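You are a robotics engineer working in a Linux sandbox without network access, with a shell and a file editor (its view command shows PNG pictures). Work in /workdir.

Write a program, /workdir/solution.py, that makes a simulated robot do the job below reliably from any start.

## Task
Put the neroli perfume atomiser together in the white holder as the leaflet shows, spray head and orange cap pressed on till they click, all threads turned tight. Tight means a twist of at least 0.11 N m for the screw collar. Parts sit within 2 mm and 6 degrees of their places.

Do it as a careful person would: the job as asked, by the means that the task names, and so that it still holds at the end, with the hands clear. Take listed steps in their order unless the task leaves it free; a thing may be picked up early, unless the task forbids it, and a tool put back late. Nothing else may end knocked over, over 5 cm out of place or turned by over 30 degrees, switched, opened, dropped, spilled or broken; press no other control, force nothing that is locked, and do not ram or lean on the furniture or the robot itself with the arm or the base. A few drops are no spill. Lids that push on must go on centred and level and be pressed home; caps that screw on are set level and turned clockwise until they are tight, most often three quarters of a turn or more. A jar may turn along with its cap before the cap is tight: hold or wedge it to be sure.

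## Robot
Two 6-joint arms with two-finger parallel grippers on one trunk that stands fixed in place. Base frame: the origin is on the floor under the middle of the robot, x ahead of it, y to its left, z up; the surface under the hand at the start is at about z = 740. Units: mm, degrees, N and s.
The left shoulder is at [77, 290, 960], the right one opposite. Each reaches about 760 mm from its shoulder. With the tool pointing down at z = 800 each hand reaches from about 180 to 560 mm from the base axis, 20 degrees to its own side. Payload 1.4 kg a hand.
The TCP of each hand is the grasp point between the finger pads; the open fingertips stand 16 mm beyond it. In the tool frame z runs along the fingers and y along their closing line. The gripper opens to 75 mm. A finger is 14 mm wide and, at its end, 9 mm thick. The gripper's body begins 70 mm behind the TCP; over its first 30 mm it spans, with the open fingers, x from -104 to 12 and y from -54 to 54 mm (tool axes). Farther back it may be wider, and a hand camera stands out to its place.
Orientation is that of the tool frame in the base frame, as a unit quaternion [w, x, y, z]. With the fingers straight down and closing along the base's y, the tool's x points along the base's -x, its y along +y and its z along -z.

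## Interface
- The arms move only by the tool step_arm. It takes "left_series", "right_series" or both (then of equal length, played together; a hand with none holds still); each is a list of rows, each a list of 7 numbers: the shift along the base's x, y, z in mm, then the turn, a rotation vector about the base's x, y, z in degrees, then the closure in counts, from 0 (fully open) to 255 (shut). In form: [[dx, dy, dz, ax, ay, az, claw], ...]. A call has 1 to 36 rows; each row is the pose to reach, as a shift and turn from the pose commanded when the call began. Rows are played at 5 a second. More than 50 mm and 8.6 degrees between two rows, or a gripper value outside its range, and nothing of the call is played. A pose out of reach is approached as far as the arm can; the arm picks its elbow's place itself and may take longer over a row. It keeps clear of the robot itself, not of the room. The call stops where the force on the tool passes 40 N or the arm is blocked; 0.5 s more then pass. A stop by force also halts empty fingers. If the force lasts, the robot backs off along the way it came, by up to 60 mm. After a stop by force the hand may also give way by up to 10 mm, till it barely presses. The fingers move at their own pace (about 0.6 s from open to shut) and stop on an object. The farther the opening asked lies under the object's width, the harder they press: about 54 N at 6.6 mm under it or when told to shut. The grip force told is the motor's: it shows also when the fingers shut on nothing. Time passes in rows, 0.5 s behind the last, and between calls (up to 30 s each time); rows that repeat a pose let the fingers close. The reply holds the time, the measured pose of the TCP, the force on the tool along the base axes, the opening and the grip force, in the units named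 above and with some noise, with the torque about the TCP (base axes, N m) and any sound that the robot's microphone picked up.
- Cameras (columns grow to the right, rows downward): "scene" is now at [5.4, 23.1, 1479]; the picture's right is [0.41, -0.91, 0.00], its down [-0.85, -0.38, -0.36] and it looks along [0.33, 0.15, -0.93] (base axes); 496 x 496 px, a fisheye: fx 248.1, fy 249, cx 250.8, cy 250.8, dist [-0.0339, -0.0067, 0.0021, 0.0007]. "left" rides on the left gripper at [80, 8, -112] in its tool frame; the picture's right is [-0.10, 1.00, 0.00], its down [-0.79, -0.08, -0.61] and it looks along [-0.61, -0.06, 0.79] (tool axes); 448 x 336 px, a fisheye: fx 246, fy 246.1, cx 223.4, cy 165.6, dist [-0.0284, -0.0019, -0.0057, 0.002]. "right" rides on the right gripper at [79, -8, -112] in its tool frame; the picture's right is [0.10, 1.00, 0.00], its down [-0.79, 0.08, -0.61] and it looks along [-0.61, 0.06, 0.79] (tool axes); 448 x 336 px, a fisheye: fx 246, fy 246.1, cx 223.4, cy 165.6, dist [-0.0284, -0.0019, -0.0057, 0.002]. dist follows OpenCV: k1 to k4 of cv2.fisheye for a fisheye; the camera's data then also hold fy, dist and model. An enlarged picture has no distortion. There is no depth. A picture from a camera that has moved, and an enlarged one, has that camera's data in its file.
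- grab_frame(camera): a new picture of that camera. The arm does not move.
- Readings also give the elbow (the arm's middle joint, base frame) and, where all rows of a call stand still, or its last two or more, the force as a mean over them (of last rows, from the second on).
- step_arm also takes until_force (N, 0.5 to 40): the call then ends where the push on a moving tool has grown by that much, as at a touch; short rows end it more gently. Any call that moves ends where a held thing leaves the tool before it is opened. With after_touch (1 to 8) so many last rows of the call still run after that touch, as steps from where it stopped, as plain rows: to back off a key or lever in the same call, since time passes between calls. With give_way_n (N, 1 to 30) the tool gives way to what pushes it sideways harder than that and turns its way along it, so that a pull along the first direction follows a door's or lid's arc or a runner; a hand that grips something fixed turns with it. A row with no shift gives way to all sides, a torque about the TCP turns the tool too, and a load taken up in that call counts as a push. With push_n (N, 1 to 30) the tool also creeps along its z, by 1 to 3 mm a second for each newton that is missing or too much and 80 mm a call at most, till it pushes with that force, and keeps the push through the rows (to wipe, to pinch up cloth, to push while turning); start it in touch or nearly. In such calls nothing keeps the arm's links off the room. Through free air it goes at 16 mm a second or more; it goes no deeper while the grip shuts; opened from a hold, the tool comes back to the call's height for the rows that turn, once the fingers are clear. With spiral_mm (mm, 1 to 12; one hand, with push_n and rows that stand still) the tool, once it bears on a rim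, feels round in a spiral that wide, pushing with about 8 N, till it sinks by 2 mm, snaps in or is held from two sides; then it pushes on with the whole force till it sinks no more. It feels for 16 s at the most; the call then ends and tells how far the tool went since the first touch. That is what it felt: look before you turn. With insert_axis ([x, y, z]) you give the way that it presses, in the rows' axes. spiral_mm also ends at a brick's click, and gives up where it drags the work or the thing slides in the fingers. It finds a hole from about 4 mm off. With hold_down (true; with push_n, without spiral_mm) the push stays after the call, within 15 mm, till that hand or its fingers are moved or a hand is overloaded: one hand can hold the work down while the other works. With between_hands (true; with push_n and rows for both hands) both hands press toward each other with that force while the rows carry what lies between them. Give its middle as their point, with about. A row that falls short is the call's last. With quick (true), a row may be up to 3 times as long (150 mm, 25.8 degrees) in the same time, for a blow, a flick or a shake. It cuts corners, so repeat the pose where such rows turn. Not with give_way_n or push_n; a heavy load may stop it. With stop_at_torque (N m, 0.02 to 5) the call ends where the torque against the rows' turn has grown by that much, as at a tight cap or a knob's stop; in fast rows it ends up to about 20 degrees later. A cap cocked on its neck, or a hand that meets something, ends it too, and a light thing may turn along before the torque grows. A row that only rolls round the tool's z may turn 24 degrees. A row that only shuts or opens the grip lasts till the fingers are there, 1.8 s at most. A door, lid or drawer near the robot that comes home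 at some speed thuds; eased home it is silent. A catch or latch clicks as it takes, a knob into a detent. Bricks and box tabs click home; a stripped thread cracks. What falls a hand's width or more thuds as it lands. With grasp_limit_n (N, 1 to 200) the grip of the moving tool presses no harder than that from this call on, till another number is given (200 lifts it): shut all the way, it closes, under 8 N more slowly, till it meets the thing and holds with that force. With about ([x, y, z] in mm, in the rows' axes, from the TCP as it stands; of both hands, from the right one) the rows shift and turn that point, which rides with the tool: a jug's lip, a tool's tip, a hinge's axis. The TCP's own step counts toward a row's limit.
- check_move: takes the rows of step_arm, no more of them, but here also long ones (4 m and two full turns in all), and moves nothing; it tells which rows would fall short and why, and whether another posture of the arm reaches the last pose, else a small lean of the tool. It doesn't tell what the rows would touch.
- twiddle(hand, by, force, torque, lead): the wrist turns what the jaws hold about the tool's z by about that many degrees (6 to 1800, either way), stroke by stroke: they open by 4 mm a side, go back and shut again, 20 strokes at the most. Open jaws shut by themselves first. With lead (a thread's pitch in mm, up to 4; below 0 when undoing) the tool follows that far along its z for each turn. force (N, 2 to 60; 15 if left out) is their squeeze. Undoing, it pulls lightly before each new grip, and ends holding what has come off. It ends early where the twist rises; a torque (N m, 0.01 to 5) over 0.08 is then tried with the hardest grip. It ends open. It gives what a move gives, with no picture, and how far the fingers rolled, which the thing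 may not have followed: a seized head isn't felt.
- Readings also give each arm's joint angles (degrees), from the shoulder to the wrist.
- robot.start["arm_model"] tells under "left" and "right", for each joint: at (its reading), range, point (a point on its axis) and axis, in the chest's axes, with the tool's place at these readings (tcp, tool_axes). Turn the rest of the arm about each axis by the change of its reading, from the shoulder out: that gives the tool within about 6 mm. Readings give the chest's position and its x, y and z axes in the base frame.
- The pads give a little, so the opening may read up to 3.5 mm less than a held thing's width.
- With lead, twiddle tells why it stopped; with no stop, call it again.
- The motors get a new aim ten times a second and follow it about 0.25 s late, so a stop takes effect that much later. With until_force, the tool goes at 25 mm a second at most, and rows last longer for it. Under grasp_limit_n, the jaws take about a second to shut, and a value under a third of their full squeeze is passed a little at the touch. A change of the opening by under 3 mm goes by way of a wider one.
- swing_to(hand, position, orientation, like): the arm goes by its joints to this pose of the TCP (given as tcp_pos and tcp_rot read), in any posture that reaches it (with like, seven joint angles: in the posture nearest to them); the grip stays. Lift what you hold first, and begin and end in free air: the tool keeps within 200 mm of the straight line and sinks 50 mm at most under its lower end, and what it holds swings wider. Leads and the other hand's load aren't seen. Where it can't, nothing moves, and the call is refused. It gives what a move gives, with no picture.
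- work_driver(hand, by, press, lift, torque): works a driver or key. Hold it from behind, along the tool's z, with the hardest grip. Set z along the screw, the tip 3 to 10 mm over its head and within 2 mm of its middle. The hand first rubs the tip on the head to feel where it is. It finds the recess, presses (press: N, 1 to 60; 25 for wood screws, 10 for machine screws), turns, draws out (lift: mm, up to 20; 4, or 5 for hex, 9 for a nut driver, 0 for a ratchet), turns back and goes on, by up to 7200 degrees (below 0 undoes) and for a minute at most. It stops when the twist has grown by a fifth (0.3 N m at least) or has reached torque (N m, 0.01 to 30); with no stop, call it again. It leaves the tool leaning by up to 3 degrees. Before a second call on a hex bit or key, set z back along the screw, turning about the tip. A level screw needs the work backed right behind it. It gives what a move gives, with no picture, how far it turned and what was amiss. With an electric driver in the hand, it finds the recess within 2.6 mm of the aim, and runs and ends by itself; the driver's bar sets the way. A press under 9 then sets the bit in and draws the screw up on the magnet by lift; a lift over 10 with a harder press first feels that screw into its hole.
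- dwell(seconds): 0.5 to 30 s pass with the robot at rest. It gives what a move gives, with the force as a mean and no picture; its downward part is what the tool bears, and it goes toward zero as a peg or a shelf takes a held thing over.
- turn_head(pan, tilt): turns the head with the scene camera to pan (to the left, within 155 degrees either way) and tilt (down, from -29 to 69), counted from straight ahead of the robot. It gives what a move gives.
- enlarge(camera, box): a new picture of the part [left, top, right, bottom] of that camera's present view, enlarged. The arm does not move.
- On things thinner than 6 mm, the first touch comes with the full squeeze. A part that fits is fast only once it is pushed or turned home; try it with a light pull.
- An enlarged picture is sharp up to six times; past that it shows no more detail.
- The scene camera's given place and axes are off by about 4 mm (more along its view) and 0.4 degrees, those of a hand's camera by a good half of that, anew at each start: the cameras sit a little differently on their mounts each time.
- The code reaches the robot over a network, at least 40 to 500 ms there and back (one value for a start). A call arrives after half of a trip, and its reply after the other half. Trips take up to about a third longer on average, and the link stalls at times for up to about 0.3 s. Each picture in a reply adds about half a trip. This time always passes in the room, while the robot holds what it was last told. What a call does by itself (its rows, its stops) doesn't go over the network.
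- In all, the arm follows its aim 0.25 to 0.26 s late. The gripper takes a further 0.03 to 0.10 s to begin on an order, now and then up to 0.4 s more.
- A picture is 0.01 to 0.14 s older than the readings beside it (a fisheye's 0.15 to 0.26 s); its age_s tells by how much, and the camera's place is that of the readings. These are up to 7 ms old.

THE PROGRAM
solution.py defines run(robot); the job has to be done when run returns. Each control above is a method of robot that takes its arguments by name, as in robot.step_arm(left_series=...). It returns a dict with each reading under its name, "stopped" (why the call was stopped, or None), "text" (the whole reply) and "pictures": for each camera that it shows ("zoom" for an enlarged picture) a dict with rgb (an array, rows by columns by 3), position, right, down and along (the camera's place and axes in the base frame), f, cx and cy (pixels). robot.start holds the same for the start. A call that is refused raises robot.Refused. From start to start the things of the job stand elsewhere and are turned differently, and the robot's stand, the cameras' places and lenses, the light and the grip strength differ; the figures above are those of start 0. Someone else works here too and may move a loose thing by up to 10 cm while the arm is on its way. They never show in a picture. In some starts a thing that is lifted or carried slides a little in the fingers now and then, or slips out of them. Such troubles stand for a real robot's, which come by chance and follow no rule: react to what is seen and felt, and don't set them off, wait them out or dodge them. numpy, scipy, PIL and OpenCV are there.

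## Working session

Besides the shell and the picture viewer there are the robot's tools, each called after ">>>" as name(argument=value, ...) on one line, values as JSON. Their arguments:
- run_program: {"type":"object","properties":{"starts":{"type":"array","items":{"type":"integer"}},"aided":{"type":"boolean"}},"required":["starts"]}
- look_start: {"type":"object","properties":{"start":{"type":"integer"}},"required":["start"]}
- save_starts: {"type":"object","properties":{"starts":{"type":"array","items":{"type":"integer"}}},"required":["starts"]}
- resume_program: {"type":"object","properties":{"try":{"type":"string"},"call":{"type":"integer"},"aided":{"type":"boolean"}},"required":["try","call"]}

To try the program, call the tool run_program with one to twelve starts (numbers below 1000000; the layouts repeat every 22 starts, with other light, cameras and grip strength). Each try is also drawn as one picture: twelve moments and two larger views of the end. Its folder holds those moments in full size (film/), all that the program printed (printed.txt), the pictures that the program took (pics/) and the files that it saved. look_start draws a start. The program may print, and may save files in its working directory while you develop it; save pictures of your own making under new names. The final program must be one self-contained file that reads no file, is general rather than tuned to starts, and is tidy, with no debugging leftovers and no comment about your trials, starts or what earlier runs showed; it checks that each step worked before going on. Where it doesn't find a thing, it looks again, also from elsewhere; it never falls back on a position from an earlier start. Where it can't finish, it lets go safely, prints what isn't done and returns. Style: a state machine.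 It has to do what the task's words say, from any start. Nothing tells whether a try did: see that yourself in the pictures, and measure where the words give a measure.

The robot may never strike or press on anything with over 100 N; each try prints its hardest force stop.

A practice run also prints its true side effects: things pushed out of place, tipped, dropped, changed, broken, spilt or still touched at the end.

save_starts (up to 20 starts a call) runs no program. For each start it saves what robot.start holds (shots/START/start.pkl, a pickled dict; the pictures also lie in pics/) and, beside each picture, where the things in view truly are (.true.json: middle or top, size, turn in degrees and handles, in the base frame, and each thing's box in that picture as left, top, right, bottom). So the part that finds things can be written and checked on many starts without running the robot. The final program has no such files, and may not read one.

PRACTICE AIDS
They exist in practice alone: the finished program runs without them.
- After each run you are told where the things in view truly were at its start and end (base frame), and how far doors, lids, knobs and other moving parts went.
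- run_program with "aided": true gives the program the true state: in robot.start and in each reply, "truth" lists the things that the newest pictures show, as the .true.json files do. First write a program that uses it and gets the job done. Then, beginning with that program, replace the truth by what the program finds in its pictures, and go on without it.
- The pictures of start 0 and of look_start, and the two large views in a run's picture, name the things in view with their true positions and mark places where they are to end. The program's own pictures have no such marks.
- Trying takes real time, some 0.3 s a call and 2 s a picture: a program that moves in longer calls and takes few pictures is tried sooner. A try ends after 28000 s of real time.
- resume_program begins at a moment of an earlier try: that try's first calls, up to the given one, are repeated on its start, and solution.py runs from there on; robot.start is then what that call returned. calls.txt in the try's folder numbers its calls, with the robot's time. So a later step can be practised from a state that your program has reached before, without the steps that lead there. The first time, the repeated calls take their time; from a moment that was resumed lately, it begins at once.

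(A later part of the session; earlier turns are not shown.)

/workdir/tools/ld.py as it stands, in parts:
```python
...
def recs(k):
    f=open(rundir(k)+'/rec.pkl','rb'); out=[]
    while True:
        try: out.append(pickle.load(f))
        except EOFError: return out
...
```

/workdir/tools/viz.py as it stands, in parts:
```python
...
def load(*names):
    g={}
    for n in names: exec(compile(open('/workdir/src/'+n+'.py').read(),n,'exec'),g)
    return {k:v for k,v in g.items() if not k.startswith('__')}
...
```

```bash
cd /workdir && cat exp/base.py tools/ld.py tools/viz.py tools/mk.sh tools/py; cat /tmp/t.py; cat tools/cal.py; cat tools/fing.py
```

```text
import numpy as np, pickle, cv2
from scipy.spatial.transform import Rotation as Rot
class Rec:
    def __init__(s,robot):
        s.r=robot; s.start=robot.start; s.Refused=robot.Refused; s.n=0; s.f=open('rec.pkl','wb'); s.tag=None
        s.put('start',{},robot.start)
    def put(s,name,kw,r):
        d={k:v for k,v in r.items() if k!='pictures'}
        d['pictures']={c:{k:v for k,v in p.items() if k!='rgb'} for c,p in r.get('pictures',{}).items()}
        pickle.dump(dict(n=s.n,name=name,kw=kw,r=d,tag=s.tag),s.f); s.f.flush()
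    def __getattr__(s,name):
        def f(**kw):
            s.n+=1
            r=getattr(s.r,name)(**kw); s.put(name,kw,r); return r
        return f
def Rq(q): return Rot.from_quat([q[1],q[2],q[3],q[0]]).as_matrix()
def qR(R):
    x,y,z,w=Rot.from_matrix(R).as_quat(); return [w,x,y,z]
def rv(v): return Rot.from_rotvec(np.radians(v)).as_matrix()
def vr(R): return np.degrees(Rot.from_matrix(R).as_rotvec())
DOWN=np.diag([-1.,1,-1])
def tool(yaw,tilt=0): return rv([0,0,yaw])@rv([0,-tilt,0])@DOWN
def proj(p,P):
    d=np.array(P,float)-p['position']; x,y,z=d@p['right'],d@p['down'],d@p['along']
    if 'dist' not in p: return p['cx']+p['f']*x/z,p['cy']+p['f']*y/z
    th=np.arctan2(np.hypot(x,y),z); k=p['dist']; t=th*(1+k[0]*th**2+k[1]*th**4+k[2]*th**6+k[3]*th**8)
    return p['cx']+p['f']*t*x/np.hypot(x,y),p['cy']+p['fy']*t*y/np.hypot(x,y)
class Arm:
    def __init__(s,robot,hand):
        s.r=robot; s.h=hand; s.claw=0; s.take(robot.start)
    def take(s,r):
        s.last=r; s.p=np.array(r[s.h+'_tcp_pos'],float); s.R=Rq(r[s.h+'_tcp_rot']); return r
    def rows(s,rows,**kw):
        return s.take(s.r.step_arm(**{s.h+'_series':[[float(x) for x in w] for w in rows]},**kw))
    def by(s,d,a=(0,0,0),v=30,w=6,hold=0,**kw):
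        d=np.array(d,float);a=np.array(a,float)
        n=int(max(1,np.ceil(np.linalg.norm(d)/v),np.ceil(np.linalg.norm(a)/w)))
        return s.rows([[*(d*min(k,n)/n),*(a*min(k,n)/n),s.claw] for k in range(1,n+1+hold)],**kw)
    def to(s,p,R=None,**kw):
        return s.by(np.array(p)-s.p,vr(R@s.R.T) if R is not None else (0,0,0),**kw)
    def swing(s,p,R):
        return s.take(s.r.swing_to(hand=s.h,position=[float(x) for x in p],orientation=qR(R)))
def park(robot):
    L,R=Arm(robot,'left'),Arm(robot,'right')
    L.swing([150,480,1020],tool(60)); R.swing([110,-490,1020],tool(-75)); return L,R
def zoom(robot,cam,u,v,h):
    W,H=(496,496) if cam=='scene' else (448,336); g=h*H/W
    u=min(max(u,h),W-h); v=min(max(v,g),H-g)
    return robot.enlarge(camera=cam,box=[int(u-h),int(v-g),int(u+h),int(v+g)])
import pickle, glob, json, numpy as np, cv2, os
np.set_printoptions(precision=2,suppress=True,linewidth=170)
def rundir(k):
    return k if os.path.isdir(str(k)) else sorted(glob.glob(f'/workdir/runs/{int(k):03d}_*'))[0]
def recs(k):
    f=open(rundir(k)+'/rec.pkl','rb'); out=[]
    while True:
        try: out.append(pickle.load(f))
        except EOFError: return out
def pic(k,n):
    f=glob.glob(f'{rundir(k)}/pics/{n:03d}_*.png')[0]
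    p=json.load(open(f[:-4]+'.json')); p={a:(np.array(b) if isinstance(b,list) else b) for a,b in p.items()}
    p['rgb']=cv2.imread(f)[:,:,::-1].copy(); return p
def pics(k):
    """records with pictures, each with 'pic' (dict with rgb) attached, by order"""
    fs=[f for f in sorted(glob.glob(rundir(k)+'/pics/*.png'),key=lambda f:int(os.path.basename(f).split('_')[0])) if not os.path.basename(f).startswith('000')]
    out=[r for r in recs(k) if r['name'] in('enlarge','grab_frame')]
    for r,f in zip(out,fs): r['file']=f
    return out
def picof(r):
    p=dict(list(r['r']['pictures'].values())[0]); p['rgb']=cv2.imread(r['file'])[:,:,::-1].copy(); return p
import numpy as np, cv2
def load(*names):
    g={}
    for n in names: exec(compile(open('/workdir/src/'+n+'.py').read(),n,'exec'),g)
    return {k:v for k,v in g.items() if not k.startswith('__')}
def draw(G,P,items,blockers=(),scale=2,crop=None,size=None,text=None):
    im=(255*(P.rgb/255.)**0.7).astype(np.uint8)
    pts=[G['visible_edges'](P,sh,fr,blockers,spacing=4)[1] for sh,fr in items]
    x0=y0=0
    if crop is not None:
        a=np.concatenate(pts)
        if len(a):
            c=(a.min(0)+a.max(0))/2; h=int(min((a.max(0)-a.min(0)).max()/2+crop,min(im.shape[:2])//2))
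            x0=int(np.clip(c[0]-h,0,im.shape[1]-2*h)); y0=int(np.clip(c[1]-h,0,im.shape[0]-2*h)); im=im[y0:y0+2*h,x0:x0+2*h]
    if size: scale=size/im.shape[1]
    im=cv2.resize(im,(int(round(im.shape[1]*scale)),int(round(im.shape[0]*scale))),interpolation=cv2.INTER_CUBIC)
    for k,p in enumerate(pts):
        for u,v in p: cv2.circle(im,(int(((u-x0+.5)*scale-.5)*16),int(((v-y0+.5)*scale-.5)*16)),12,[(0,255,0),(255,0,255),(0,255,255),(255,0,0)][k%4],-1,cv2.LINE_AA,4)
    if text: cv2.putText(im,text,(3,12),0,.4,(255,255,0),1,cv2.LINE_AA)
    return im
def sheet(ims,cols,out='/tmp/a.png'):
    h=max(i.shape[0] for i in ims); w=max(i.shape[1] for i in ims)
    S=np.zeros(((len(ims)+cols-1)//cols*h,cols*w,3),np.uint8)
    for k,i in enumerate(ims): S[k//cols*h:k//cols*h+i.shape[0],k%cols*w:k%cols*w+i.shape[1]]=i
    cv2.imwrite(out,S[:,:,::-1])
#!/bin/bash
cd /workdir; cat "$@" > solution.py; python3 -m py_compile solution.py
#!/bin/bash
PYTHONPATH=$PYTHONPATH:/workdir/tools:/workdir/exp:/workdir/src:/workdir exec python3 "$@"
from cal import *
import time
G=load('a_geom','b_vision','c_arm','d_parts','e_survey'); globals().update(G)
names={FLASK:'neroli flask',PUMP:'spray pump',COLLAR:'screw collar',HEAD:'spray head',CAP:'perfume overcap'}
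ims=[]
for s in [0,1,2,4,5,6,7,8,9,10]:
    k=f'runs/006_start{s}'; t0=time.time(); S=Survey([Picture(picof(r)) for r in pics(k) if r['tag']=='coarse'])
    T={t['name']:t for rr in recs(k) for t in rr['r'].get('truth',[])}
    c=S.candidates(HOLDER); res=[]
    for m in c:
        P=max(S.pictures,key=lambda P:-np.linalg.norm(P.pixels_of(m)-P.centre)); res.append(locate(P,HOLDER,m,{}))
    H=max(res,key=lambda r:r[1])[0]; known={HOLDER:H}
    line=f'{s} H{H[:2,3].round()} {heading(H[:3,0])%180:.0f} '+str([round(r[1],2) for r in res])
    for th,n in names.items():
        c=S.candidates(th,H[:3,3]); e=[np.linalg.norm(m[:2]-T[n]['centre'][:2]) for m in c]; i=int(np.argmin(e))
        P=Picture(picof([r for r in pics(k) if r['tag']==n][0])); pl,w=locate(P,th,c[i],known); known[th]=pl
        line+=f' | {i}/{len(c)} {e[i]:.0f} {(pl[:2,3]-T[n]["centre"][:2]).round()} {w:.2f}'
        if th is FLASK: line+=f' y{wrap(heading(pl[:3,0])-T[n]["yaw"],180):.0f}'; ims.append(draw(G,P,[(th.shape,inverse(P.pose)@pl)],crop=12,size=180))
        if th is PUMP:
            st,w=locate(P,STAND,pl[:3,3],known,4); known[STAND]=st; line+=f' y{wrap(heading(st[:3,0])-T[n]["yaw"],180):.0f} {w:.2f}';ims.append(draw(G,P,[(STAND.shape,inverse(P.pose)@st)],crop=12,size=180))
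    hm=S.heights(known); print(line,'%.0fs'%(time.time()-t0))
    if s in(0,4,6,10): cv2.imwrite(f'/tmp/h{s}.png',((hm-740)*2).astype(np.uint8)[::-1,::-1])
sheet(ims,10); a=cv2.imread('/tmp/a.png'); h=np.hstack([cv2.resize(cv2.imread(f'/tmp/h{s}.png'),(450,210)) for s in(0,4,6,10)]); cv2.imwrite('/tmp/a.png',np.vstack([a,h]))
# joint fit of shape dimensions and per-picture poses
from ld import *; from viz import *
from scipy.optimize import least_squares
G=load('a_geom','b_vision','c_arm','d_parts'); globals().update(G)
def caldims(make,d0,free,obs,iters=(3,2,2,2),verbose=True):
    """obs: list of [picture, frame, blockers, prior or None]"""
    d=np.array(d0,float)
    for reach in iters:
        data=[]
        for o in obs:
            P,fr,bl=o[:3]
            sh=make(d); eye=inverse(fr)[:3,3]; step=3*np.linalg.norm(eye)/P.focal[0]
            pts,pix,nr,num=visible_edges(P,sh,fr,bl); off,w=match_edges(P,pix,nr,num,reach)
            allp,_,alln=sh.edges(eye,step)
            J=[]
            for k in free:
                dd=d.copy(); dd[k]+=1e-4; p2,_,n2=make(dd).edges(eye,step)
                idx=[np.argmin(((allp-p)**2).sum(1)) for p in pts]
                if len(p2)!=len(allp): dd[k]-=2e-4; p2,_,n2=make(dd).edges(eye,step); J.append(-(p2[idx]-pts)/1e-4)
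                else: J.append((p2[idx]-pts)/1e-4)
            data.append((P,fr,pts,np.array(J),pix+nr*off[:,None],nr,w,o[3] if len(o)>3 else None))
        nf=len(free)
        def res(x):
            out=[]
            for i,(P,fr,pts,J,tg,nr,w,pr) in enumerate(data):
                f=fr@twist(x[nf+6*i:nf+6*i+6]); q=pts+np.tensordot(x[:nf],J,1)
                out.append(np.sqrt(w)*((P.project(carry(f,q))-tg)*nr).sum(1))
                out.append(x[nf+6*i:nf+6*i+6]*1e-2)
                if pr: out.append(pr(f)*.3)
            out.append(x[:nf]*.1)
            return np.concatenate(out)
        s=least_squares(res,np.zeros(nf+6*len(obs)),loss='cauchy',f_scale=.25*reach,max_nfev=15)
        d[free]+=s.x[:nf]
        for i,o in enumerate(obs): o[1]=o[1]@twist(s.x[nf+6*i:nf+6*i+6])
        if verbose: print(reach,d,np.median(np.abs(s.fun)))
    return d
def pnp(P,obj,px):
    K=np.array([[P.focal[0],0,P.centre[0]],[0,P.focal[1],P.centre[1]],[0,0,1]])
    ok,r,t=cv2.solvePnP(np.array(obj,float),np.array(px,float),K,None,flags=cv2.SOLVEPNP_SQPNP)
    return pose(t.ravel(),cv2.Rodrigues(r)[0])
from cal import *; from base import Rq
def fingers(d,w):
    x0,zt,t0,t1,zk,t2,x1,sl,iy,i0=d; L=[]
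    for s in (-1,1):
        h=w/2
        L+=[((x0,s*(h+t0+(t1-t0)*1.5/(zt-zk)),zt-1.5),(x0,s*(h+t1),zk)),((x0,s*(h+t1),zk),(x0,s*(h+t2),-35)),((x0,s*(h+.1),zt),(x0,s*(h+t0-.3),zt))]
        if w>25: L+=[((x0-1,s*(h+i0),zt),(x1,s*(h+i0),zt)),((x1-2*sl,s*(h+i0),zt-2),(x1-40*sl,s*(h+i0+iy),zt-40))]
    return Shape(lines=L)
obs=[]
def add(k,key,sel):
    RR=recs(k); PP={r['n']:r for r in pics(k)}
    for r in RR:
        if 'left_tcp_pos' in r['r']: last=r['r']
        if r['name']=='enlarge' and r['tag']==sel:
            hand=r['kw']['camera']
            if hand=='scene': continue
            P=Picture(picof(PP[r['n']])); T=inverse(P.pose)@pose(last[hand+'_tcp_pos'],Rq(last[hand+'_tcp_rot']))
            obs.append(dict(P=P,T=T,w=last[hand+'_width'],key=(key,hand)))
for s in [0,1,2,4,5,6,7,8,9,10]: add(f'runs/006_start{s}',s,'fingers')
add(7,0,'gripper'); obs=[o for o in obs if not(o['P'].focal[0]>1000 and o['w']>30)]
for hand in('left','right'):
    M=np.array([inverse(o['T']) for o in obs if o['key'][1]==hand]); print(hand,M.mean(0)[:3].round(4).tolist(),M[:,:3,3].std(0))
d=np.array([5,14,2,6.5,-12,15,-6,1,0,0.]); keys=sorted({o['key'] for o in obs}); off={k:np.zeros(6) for k in keys}
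for o in obs:
    if o['w']>70:
        f=search_shape(o['P'],fingers(d,o['w']),[o['T']@pose([-.53*z,0,.85*z]) for z in(-6,-3,0,3,6)],8,count=1)[0]
        off[o['key']]=twist_of(inverse(o['T'])@f)
for reach in (6,4,3,2,2,2):
    data=[]
    for o in obs:
        fr=o['T']@twist(off[o['key']]); sh=fingers(d,o['w'])
        pts,pix,nr,num=visible_edges(o['P'],sh,fr); of,w=match_edges(o['P'],pix,nr,num,reach)
        a=np.array([l[0] for l in sh.lines])[num]; b=np.array([l[1] for l in sh.lines])[num]
        data.append((num,np.linalg.norm(pts-a,axis=1)/np.linalg.norm(b-a,axis=1),pix+nr*of[:,None],nr,w))
    def res(x):
        out=[]
        for o,(num,u,tg,nr,w) in zip(obs,data):
            L=np.array(fingers(x[:10],o['w']).lines)[num]; q=L[:,0]+(L[:,1]-L[:,0])*u[:,None]; i=keys.index(o['key'])
            out.append(np.sqrt(w)*((o['P'].project(carry(o['T']@twist(x[10+6*i:16+6*i]),q))-tg)*nr).sum(1))
        out.append((x[10:].reshape(-1,6)/[2.5,2.5,2.5,.3,.3,.3]).ravel()*.3); out.append((x[:10]-d)*.2); out.append([(x[7]-1)*30,(x[0]-x[6]-11)*1])
        return np.concatenate(out)
    s=least_squares(res,np.r_[d,np.concatenate([off[k] for k in keys])],loss='cauchy',f_scale=.25*reach,max_nfev=8)
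    d=s.x[:10]; off={k:s.x[10+6*i:16+6*i] for i,k in enumerate(keys)}; print(d,np.median(np.abs(s.fun)))
O=np.array(list(off.values())); print(O.mean(0),O.std(0))
sheet([draw(G,o['P'],[(fingers(d,o['w']),o['T']@twist(off[o['key']]))],size=448) for o in obs[3:5]+obs[-6:]],4)
```

View /workdir/start0/pics/000_scene.png

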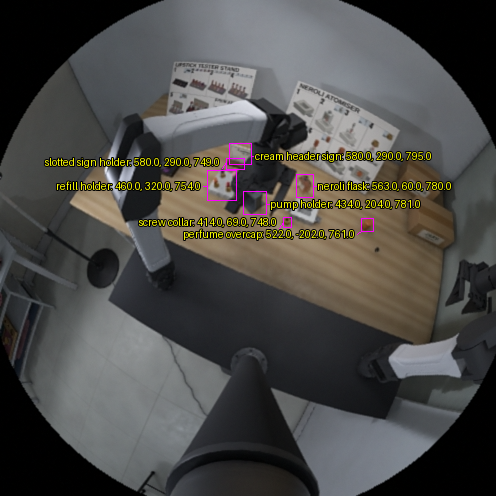

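```bash
cd /workdir && cat exp/e2.py; cat > /tmp/lay.py <<'E'
import json,glob,numpy as np
for s in range(20):
    T={}
    for f in glob.glob(f'/workdir/shots/{s}/pics/*.true.json')+glob.glob(f'/workdir/shots/{s}/*.true.json'):
        d=json.load(open(f))
        if s==0 and not T: print(str(d)[:900])
        for t in (d if isinstance(d,list) else d.get('things',[])): T[t['name']]=t
    print(s,' | '.join(f"{n[-6:]} {T[n]['centre'][:2]}"+(f" {T[n].get('yaw')}" if n in('neroli flask','spray pump') else '') if n in T else n+' ?' for n in ['neroli flask','spray pump','screw collar','spray head','perfume overcap']))
E
tools/py /tmp/lay.py
```

```text
def aim(robot,P):
    pan=np.degrees(np.arctan2(P[1],P[0])); tilt=np.degrees(np.arctan2(1490-P[2],np.hypot(P[0],P[1])-25))
    robot.turn_head(pan=float(pan),tilt=float(min(tilt,69)))
def run(robot):
    robot=Rec(robot)
    robot.tag='fingers'
    robot.enlarge(camera='right',box=[110,90,320,300]); robot.enlarge(camera='left',box=[128,90,338,300])
    L,R=park(robot)
    T={}
    robot.tag='coarse'
    for pan in (40,0,-40):
        robot.turn_head(pan=pan,tilt=56)
        r=zoom(robot,'scene',250,250,85)
        for t in r['truth']+robot.start['truth']: T[t['name']]=t
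    for n in ['neroli flask','spray pump','screw collar','spray head','perfume overcap']:
        if n not in T: continue
        robot.tag=n
        aim(robot,T[n]['centre']); zoom(robot,'scene',250,250,37)
{'time_s': 0.0, 'things': [{'name': 'neroli flask', 'centre': [563.0, 60.0, 780.0], 'size': [44.0, 30.0, 81.0], 'yaw': 51.0, 'tilt': 0, 'foot_top_z': [740.0, 821.0], 'box': [296, 174, 313, 197]}, {'name': 'spray pump', 'centre': [434.0, 204.0, 797.0], 'size': [16.0, 16.0, 88.0], 'yaw': -115.0, 'tilt': 0, 'foot_top_z': [753.0, 841.0]}, {'name': 'screw collar', 'centre': [414.0, 69.0, 748.0], 'size': [28.0, 28.0, 16.0], 'yaw': -117.0, 'tilt': 0, 'foot_top_z': [740.0, 755.0], 'box': [283, 217, 291, 227]}, {'name': 'spray head', 'centre': [453.0, -268.0, 747.0], 'size': [14.0, 14.0, 14.0], 'yaw': -108.0, 'tilt': 0, 'foot_top_z': [740.0, 754.0]}, {'name': 'perfume overcap', 'centre': [522.0, -202.0, 761.0], 'size': [30.0, 30.0, 43.0], 'yaw': -14.0, 'tilt': 0, 'foot_top_z': [740.0, 783.0], 'box': [361, 218, 373, 231]}, {'name': 'pump holder', 'centre': [434.0, 204.0, 781.0], 'size': [64.0, 64.
0  flask [563.0, 60.0] 51.0 | y pump [434.0, 204.0] -115.0 | collar [414.0, 69.0] | y head [453.0, -268.0] | vercap [522.0, -202.0]
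1  flask [421.0, 184.0] 72.0 | spray pump ? | collar [306.0, -123.0] | y head [391.0, 36.0] | vercap [553.0, -36.0]
2  flask [508.0, -250.0] 170.0 | spray pump ? | collar [691.0, -45.0] | y head [429.0, -113.0] | vercap [393.0, -193.0]
3  flask [424.0, -215.0] -147.0 | spray pump ? | collar [286.0, -346.0] | y head [573.0, -306.0] | vercap [516.0, -464.0]
4  flask [347.0, 127.0] 113.0 | y pump [468.0, 112.0] -112.0 | collar [509.0, -144.0] | y head [551.0, 7.0] | vercap [529.0, -45.0]
5  flask [452.0, -321.0] 135.0 | y pump [559.0, -286.0] -159.0 | collar [324.0, -201.0] | y head [497.0, -406.0] | vercap [422.0, -438.0]
6  flask [454.0, -268.0] -126.0 | y pump [572.0, -272.0] -146.0 | collar [417.0, -222.0] | y head [319.0, -222.0] | vercap [306.0, -455.0]
7  flask [505.0, -353.0] 6.0 | spray pump ? | collar [391.0, -218.0] | y head [294.0, -433.0] | vercap [387.0, -543.0]
8  flask [419.0, -185.0] -133.0 | y pump [551.0, -310.0] -144.0 | collar [451.0, -433.0] | y head [392.0, -476.0] | vercap [371.0, -286.0]
9  flask [567.0, -279.0] -76.0 | spray pump ? | collar [500.0, -425.0] | y head [332.0, -253.0] | vercap [416.0, -237.0]
10  flask [389.0, -157.0] 65.0 | y pump [507.0, -256.0] -170.0 | collar [442.0, -362.0] | y head [358.0, -240.0] | vercap [340.0, -556.0]
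11  flask [527.0, -97.0] 42.0 | y pump [475.0, 158.0] -85.0 | collar [405.0, -62.0] | y head [400.0, 9.0] | vercap [575.0, 60.0]
12  flask [613.0, -7.0] 94.0 | y pump [556.0, 160.0] -93.0 | collar [454.0, -183.0] | spray head ? | vercap [547.0, 91.0]
13  flask [323.0, -377.0] 78.0 | y pump [572.0, -376.0] -120.0 | collar [483.0, -105.0] | y head [408.0, -234.0] | vercap [506.0, -499.0]
14  flask [471.0, -157.0] 43.0 | y pump [527.0, -194.0] -131.0 | collar [404.0, -412.0] | y head [496.0, -317.0] | vercap [551.0, -290.0]
15  flask [570.0, 7.0] 35.0 | y pump [513.0, 84.0] -98.0 | collar [449.0, -155.0] | y head [546.0, -220.0] | vercap [605.0, -64.0]
16  flask [425.0, -421.0] 61.0 | y pump [477.0, -225.0] -148.0 | collar [279.0, -409.0] | y head [459.0, -369.0] | vercap [411.0, -333.0]
17  flask [484.0, -99.0] -37.0 | y pump [541.0, 171.0] -69.0 | collar [472.0, 58.0] | y head [574.0, 242.0] | vercap [590.0, -52.0]
18  flask [526.0, 20.0] -88.0 | y pump [582.0, 103.0] -79.0 | collar [447.0, -110.0] | y head [445.0, -67.0] | vercap [487.0, -164.0]
19  flask [401.0, -182.0] 12.0 | spray pump ? | collar [389.0, -512.0] | spray head ? | vercap [400.0, -422.0]
```

```bash
cd /workdir && cat tools/sheet.py; P=runs/005_start3/pics; tools/py tools/sheet.py /tmp/a.png 4 448 $P/109_* $P/116_* $P/157_* $P/164_* $P/123_* $P/095_* $P/144_* $P/130_*; cat exp/e1.py; tools/py - <<'E'
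from ld import *
R=recs(5)
print([ (r['n'],r['tag']) for r in R if r['name']=='enlarge'])
print(R[5]['r']['text'])
print(R[5]['r'].keys()); print(R[0]['r']['pictures']['left'])
print([r for r in R if r['name']=='enlarge'][0]['r'])
E
```

```text
import sys
from PIL import Image, ImageDraw
# usage: sheet.py out cols size files...
out,cols,size=sys.argv[1],int(sys.argv[2]),int(sys.argv[3]); fs=sys.argv[4:]
ims=[Image.open(f).convert('RGB') for f in fs]
ims=[i.resize((size,int(size*i.height/i.width)),Image.LANCZOS) for i in ims]
h=max(i.height for i in ims); rows=(len(ims)+cols-1)//cols
S=Image.new('RGB',(cols*size,rows*h))
for k,i in enumerate(ims):
    S.paste(i,(k%cols*size,k//cols*h)); ImageDraw.Draw(S).text((k%cols*size+3,k//cols*h+2),'/'.join(fs[k].split('/')[-3::2])[:-4],fill=(255,255,0))
S.save(out)
def run(robot):
    robot=Rec(robot)
    L,R=park(robot)
    robot.turn_head(pan=-35,tilt=58)
    zoom(robot,'scene',250,250,85)
    A=R
    A.swing([370,-320,880],tool(-5))
    robot.tag='steps'
    for ax in range(3):
        for k in [1,1,1,1,2,2,-1,-1,-1,-1,-2,-2,-2,10,-10]:
            d=np.zeros(3); d[ax]=k
            A.by(d)
    for ax in range(3):
        for k in [.5,.5,1,-.5,-.5,-1,-1,3,-2]:
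            d=np.zeros(3); d[ax]=k
            A.by([0,0,0],d)
    robot.tag='look'
    things=dict(holder=[420,-330,765],flask=[424,-215,790],collar=[286,-346,748],cap=[516,-464,761],head=[573,-306,747],pump=[537,-181,820])
    for n,P in things.items():
        P=np.array(P,float); yaw=np.degrees(np.arctan2(P[1]+300,P[0]-60)); e=rv([0,0,yaw])[:,0]
        for tilt,dist in ([(0,210),(25,210)] if n!='collar' else [(0,190)]):
            Rt=tool(yaw,tilt)
            cam=np.array([79,-8,-112.]); look=np.array([-.56,.06,.826])
            p=P-Rt@(cam+look*dist)
            A.to([A.p[0],A.p[1],900]); A.to([p[0],p[1],900],Rt); A.to(p,Rt); A.to(p,Rt)
            robot.tag=n
            pic=robot.grab_frame(camera='right')['pictures']['right']
            u,v=proj(pic,P)
            zoom(robot,'right',u,v,75)
[(4, None), (83, 'holder'), (89, 'holder'), (95, 'flask'), (101, 'flask'), (107, 'collar'), (113, 'cap'), (119, 'cap'), (125, 'head'), (131, 'head'), (137, 'pump'), (143, 'pump')]
clock: 6.6
left_tcp_pos: [150.5, 482.4, 1019.4]
left_tcp_rot: [0.001, -0.499, 0.866, 0.005]
left_contact_force: [0.2, -0.1, 0.4]
left_torque: [-0.01, 0.04, 0.0]
left_width: 75.2
left_grip_force: 0.0
left_joint angles: [-62.6, -5.2, 0.0, 100.5, 84.3, 90.5, -2.7]
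left_elbow: [56.3, 298.2, 1220.6]
right_tcp_pos: [371.9, -320.3, 882.0]
right_tcp_rot: [0.006, 0.042, 0.999, 0.001]
right_contact_force: [1.1, -0.1, 0.1]
right_torque: [0.02, 0.01, 0.0]
right_width: 75.3
right_grip_force: 0.2
right_joint angles: [-3.9, 21.2, 0.0, 101.9, 56.2, 89.8, 0.9]
right_elbow: [177.0, -307.3, 1205.3]
chest position: [0.2, 0.1, 960.0]
chest axes: [[1.0, 0.0001, 0.0], [-0.0001, 1.0, 0.0], [0.0, 0.0, 1.0]]
head pan, tilt: [-35.0, 58.0]
dict_keys(['stopped', 'text', 'clock', 'left_tcp_pos', 'left_tcp_rot', 'left_contact_force', 'left_torque', 'left_width', 'left_grip_force', 'left_joint angles', 'left_elbow', 'right_tcp_pos', 'right_tcp_rot', 'right_contact_force', 'right_torque', 'right_width', 'right_grip_force', 'right_joint angles', 'right_elbow', 'chest position', 'chest axes', 'head pan, tilt', 'truth', 'pictures'])
{'position': array([ 194.1,    2.4, 1077.4]), 'right': array([ 0.1,  1. , -0. ]), 'down': array([ 0.78, -0.08,  0.62]), 'along': array([ 0.61, -0.06, -0.79]), 'f': 246.0, 'cx': 223.4, 'cy': 165.6, 'fy': 246.1, 'dist': array([-0.03, -0.  , -0.01,  0.  ]), 'model': 'fisheye', 'age_s': 0.185}
{'stopped': None, 'text': '2.66 times; it has an f, cx and cy of its own', '2.66 times; it has an f, cx and cy of its own': '', 'truth': [{'name': 'neroli flask', 'centre': [424.0, -215.0, 780.0], 'size': [44.0, 30.0, 81.0], 'yaw': -147.0, 'tilt': 0, 'foot_top_z': [740.0, 821.0]}, {'name': 'spray pump', 'centre': [537.0, -181.0, 797.0], 'size': [16.0, 16.0, 88.0], 'yaw': -96.0, 'tilt': 0, 'foot_top_z': [753.0, 841.0]}, {'name': 'screw collar', 'centre': [286.0, -346.0, 748.0], 'size': [28.0, 28.0, 16.0], 'yaw': -56.0, 'tilt': 0, 'foot_top_z': [740.0, 755.0]}, {'name': 'spray head', 'centre': [573.0, -306.0, 747.0], 'size': [14.0, 14.0, 14.0], 'yaw':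 -136.0, 'tilt': 0, 'foot_top_z': [740.0, 754.0]}, {'name': 'perfume overcap', 'centre': [516.0, -464.0, 761.0], 'size': [30.0, 30.0, 43.0], 'yaw': 152.0, 'tilt': 0, 'foot_top_z': [740.0, 783.0]}, {'name': 'supply carton', 'centre': [198.0, -813.0, 785.0], 'size': [200.0, 140.0, 90.0], 'yaw': -131.0, 'tilt': 0, 'foot_top_z': [740.0, 830.0]}], 'pictures': {'zoom': {'position': array([  11. ,  -39.9, 1491. ]), 'right': array([-0.57, -0.82,  0.  ]), 'down': array([-0.69,  0.49, -0.53]), 'along': array([ 0.43, -0.3 , -0.85]), 'f': 659.4, 'cx': 250.5, 'cy': 250.3, 'age_s': 0.173}}}Traceback (most recent call last):
  File "/workdir/tools/sheet.py", line 5, in <module>
    ims=[Image.open(f).convert('RGB') for f in fs]
         ~~~~~~~~~~^^^
    raise UnidentifiedImageError(msg)
PIL.UnidentifiedImageError: cannot identify image file 'runs/005_start3/pics/109_zoom.json'
```

View /tmp/a.png

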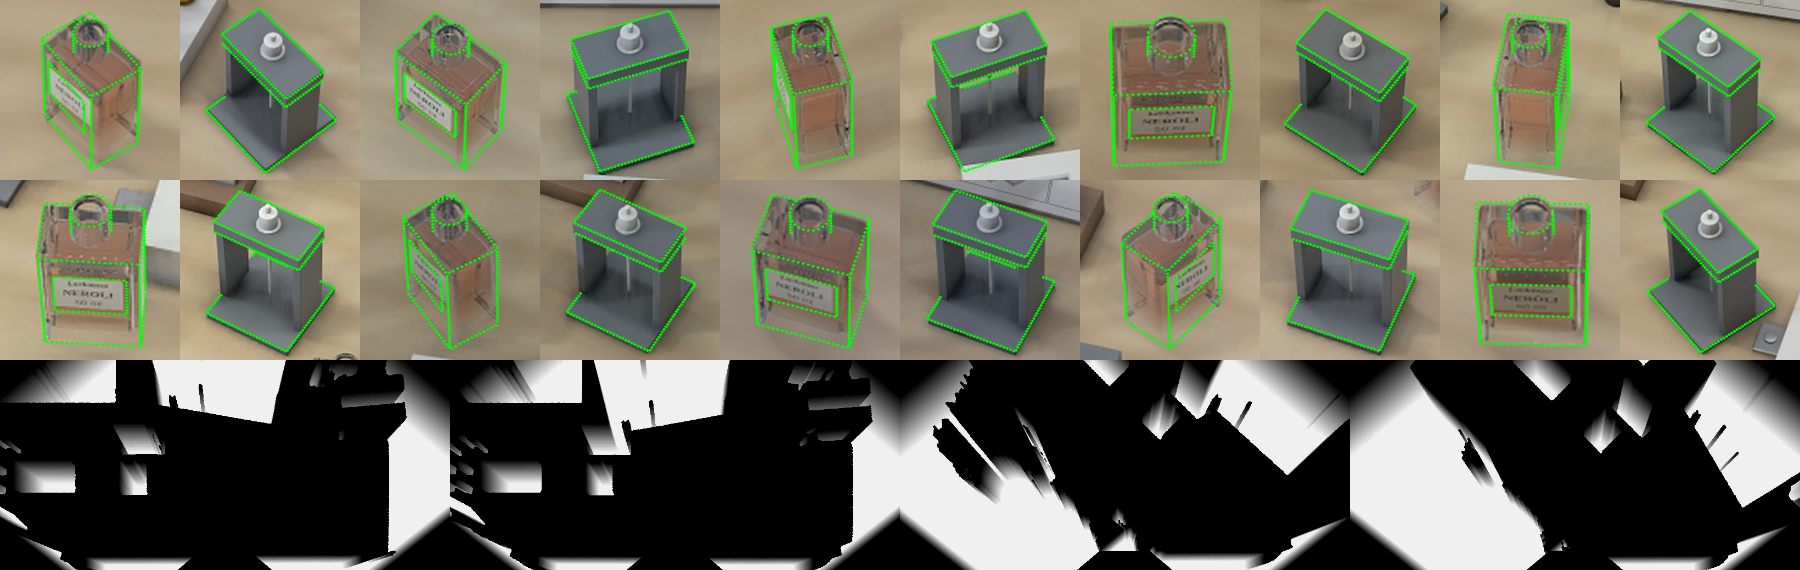

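```bash
cd /workdir && P=runs/005_start3/pics; tools/py tools/sheet.py /tmp/a.png 4 448 $P/{109,116,157,164,123,095,144,130}_*.png
```

```text
(no output)
```

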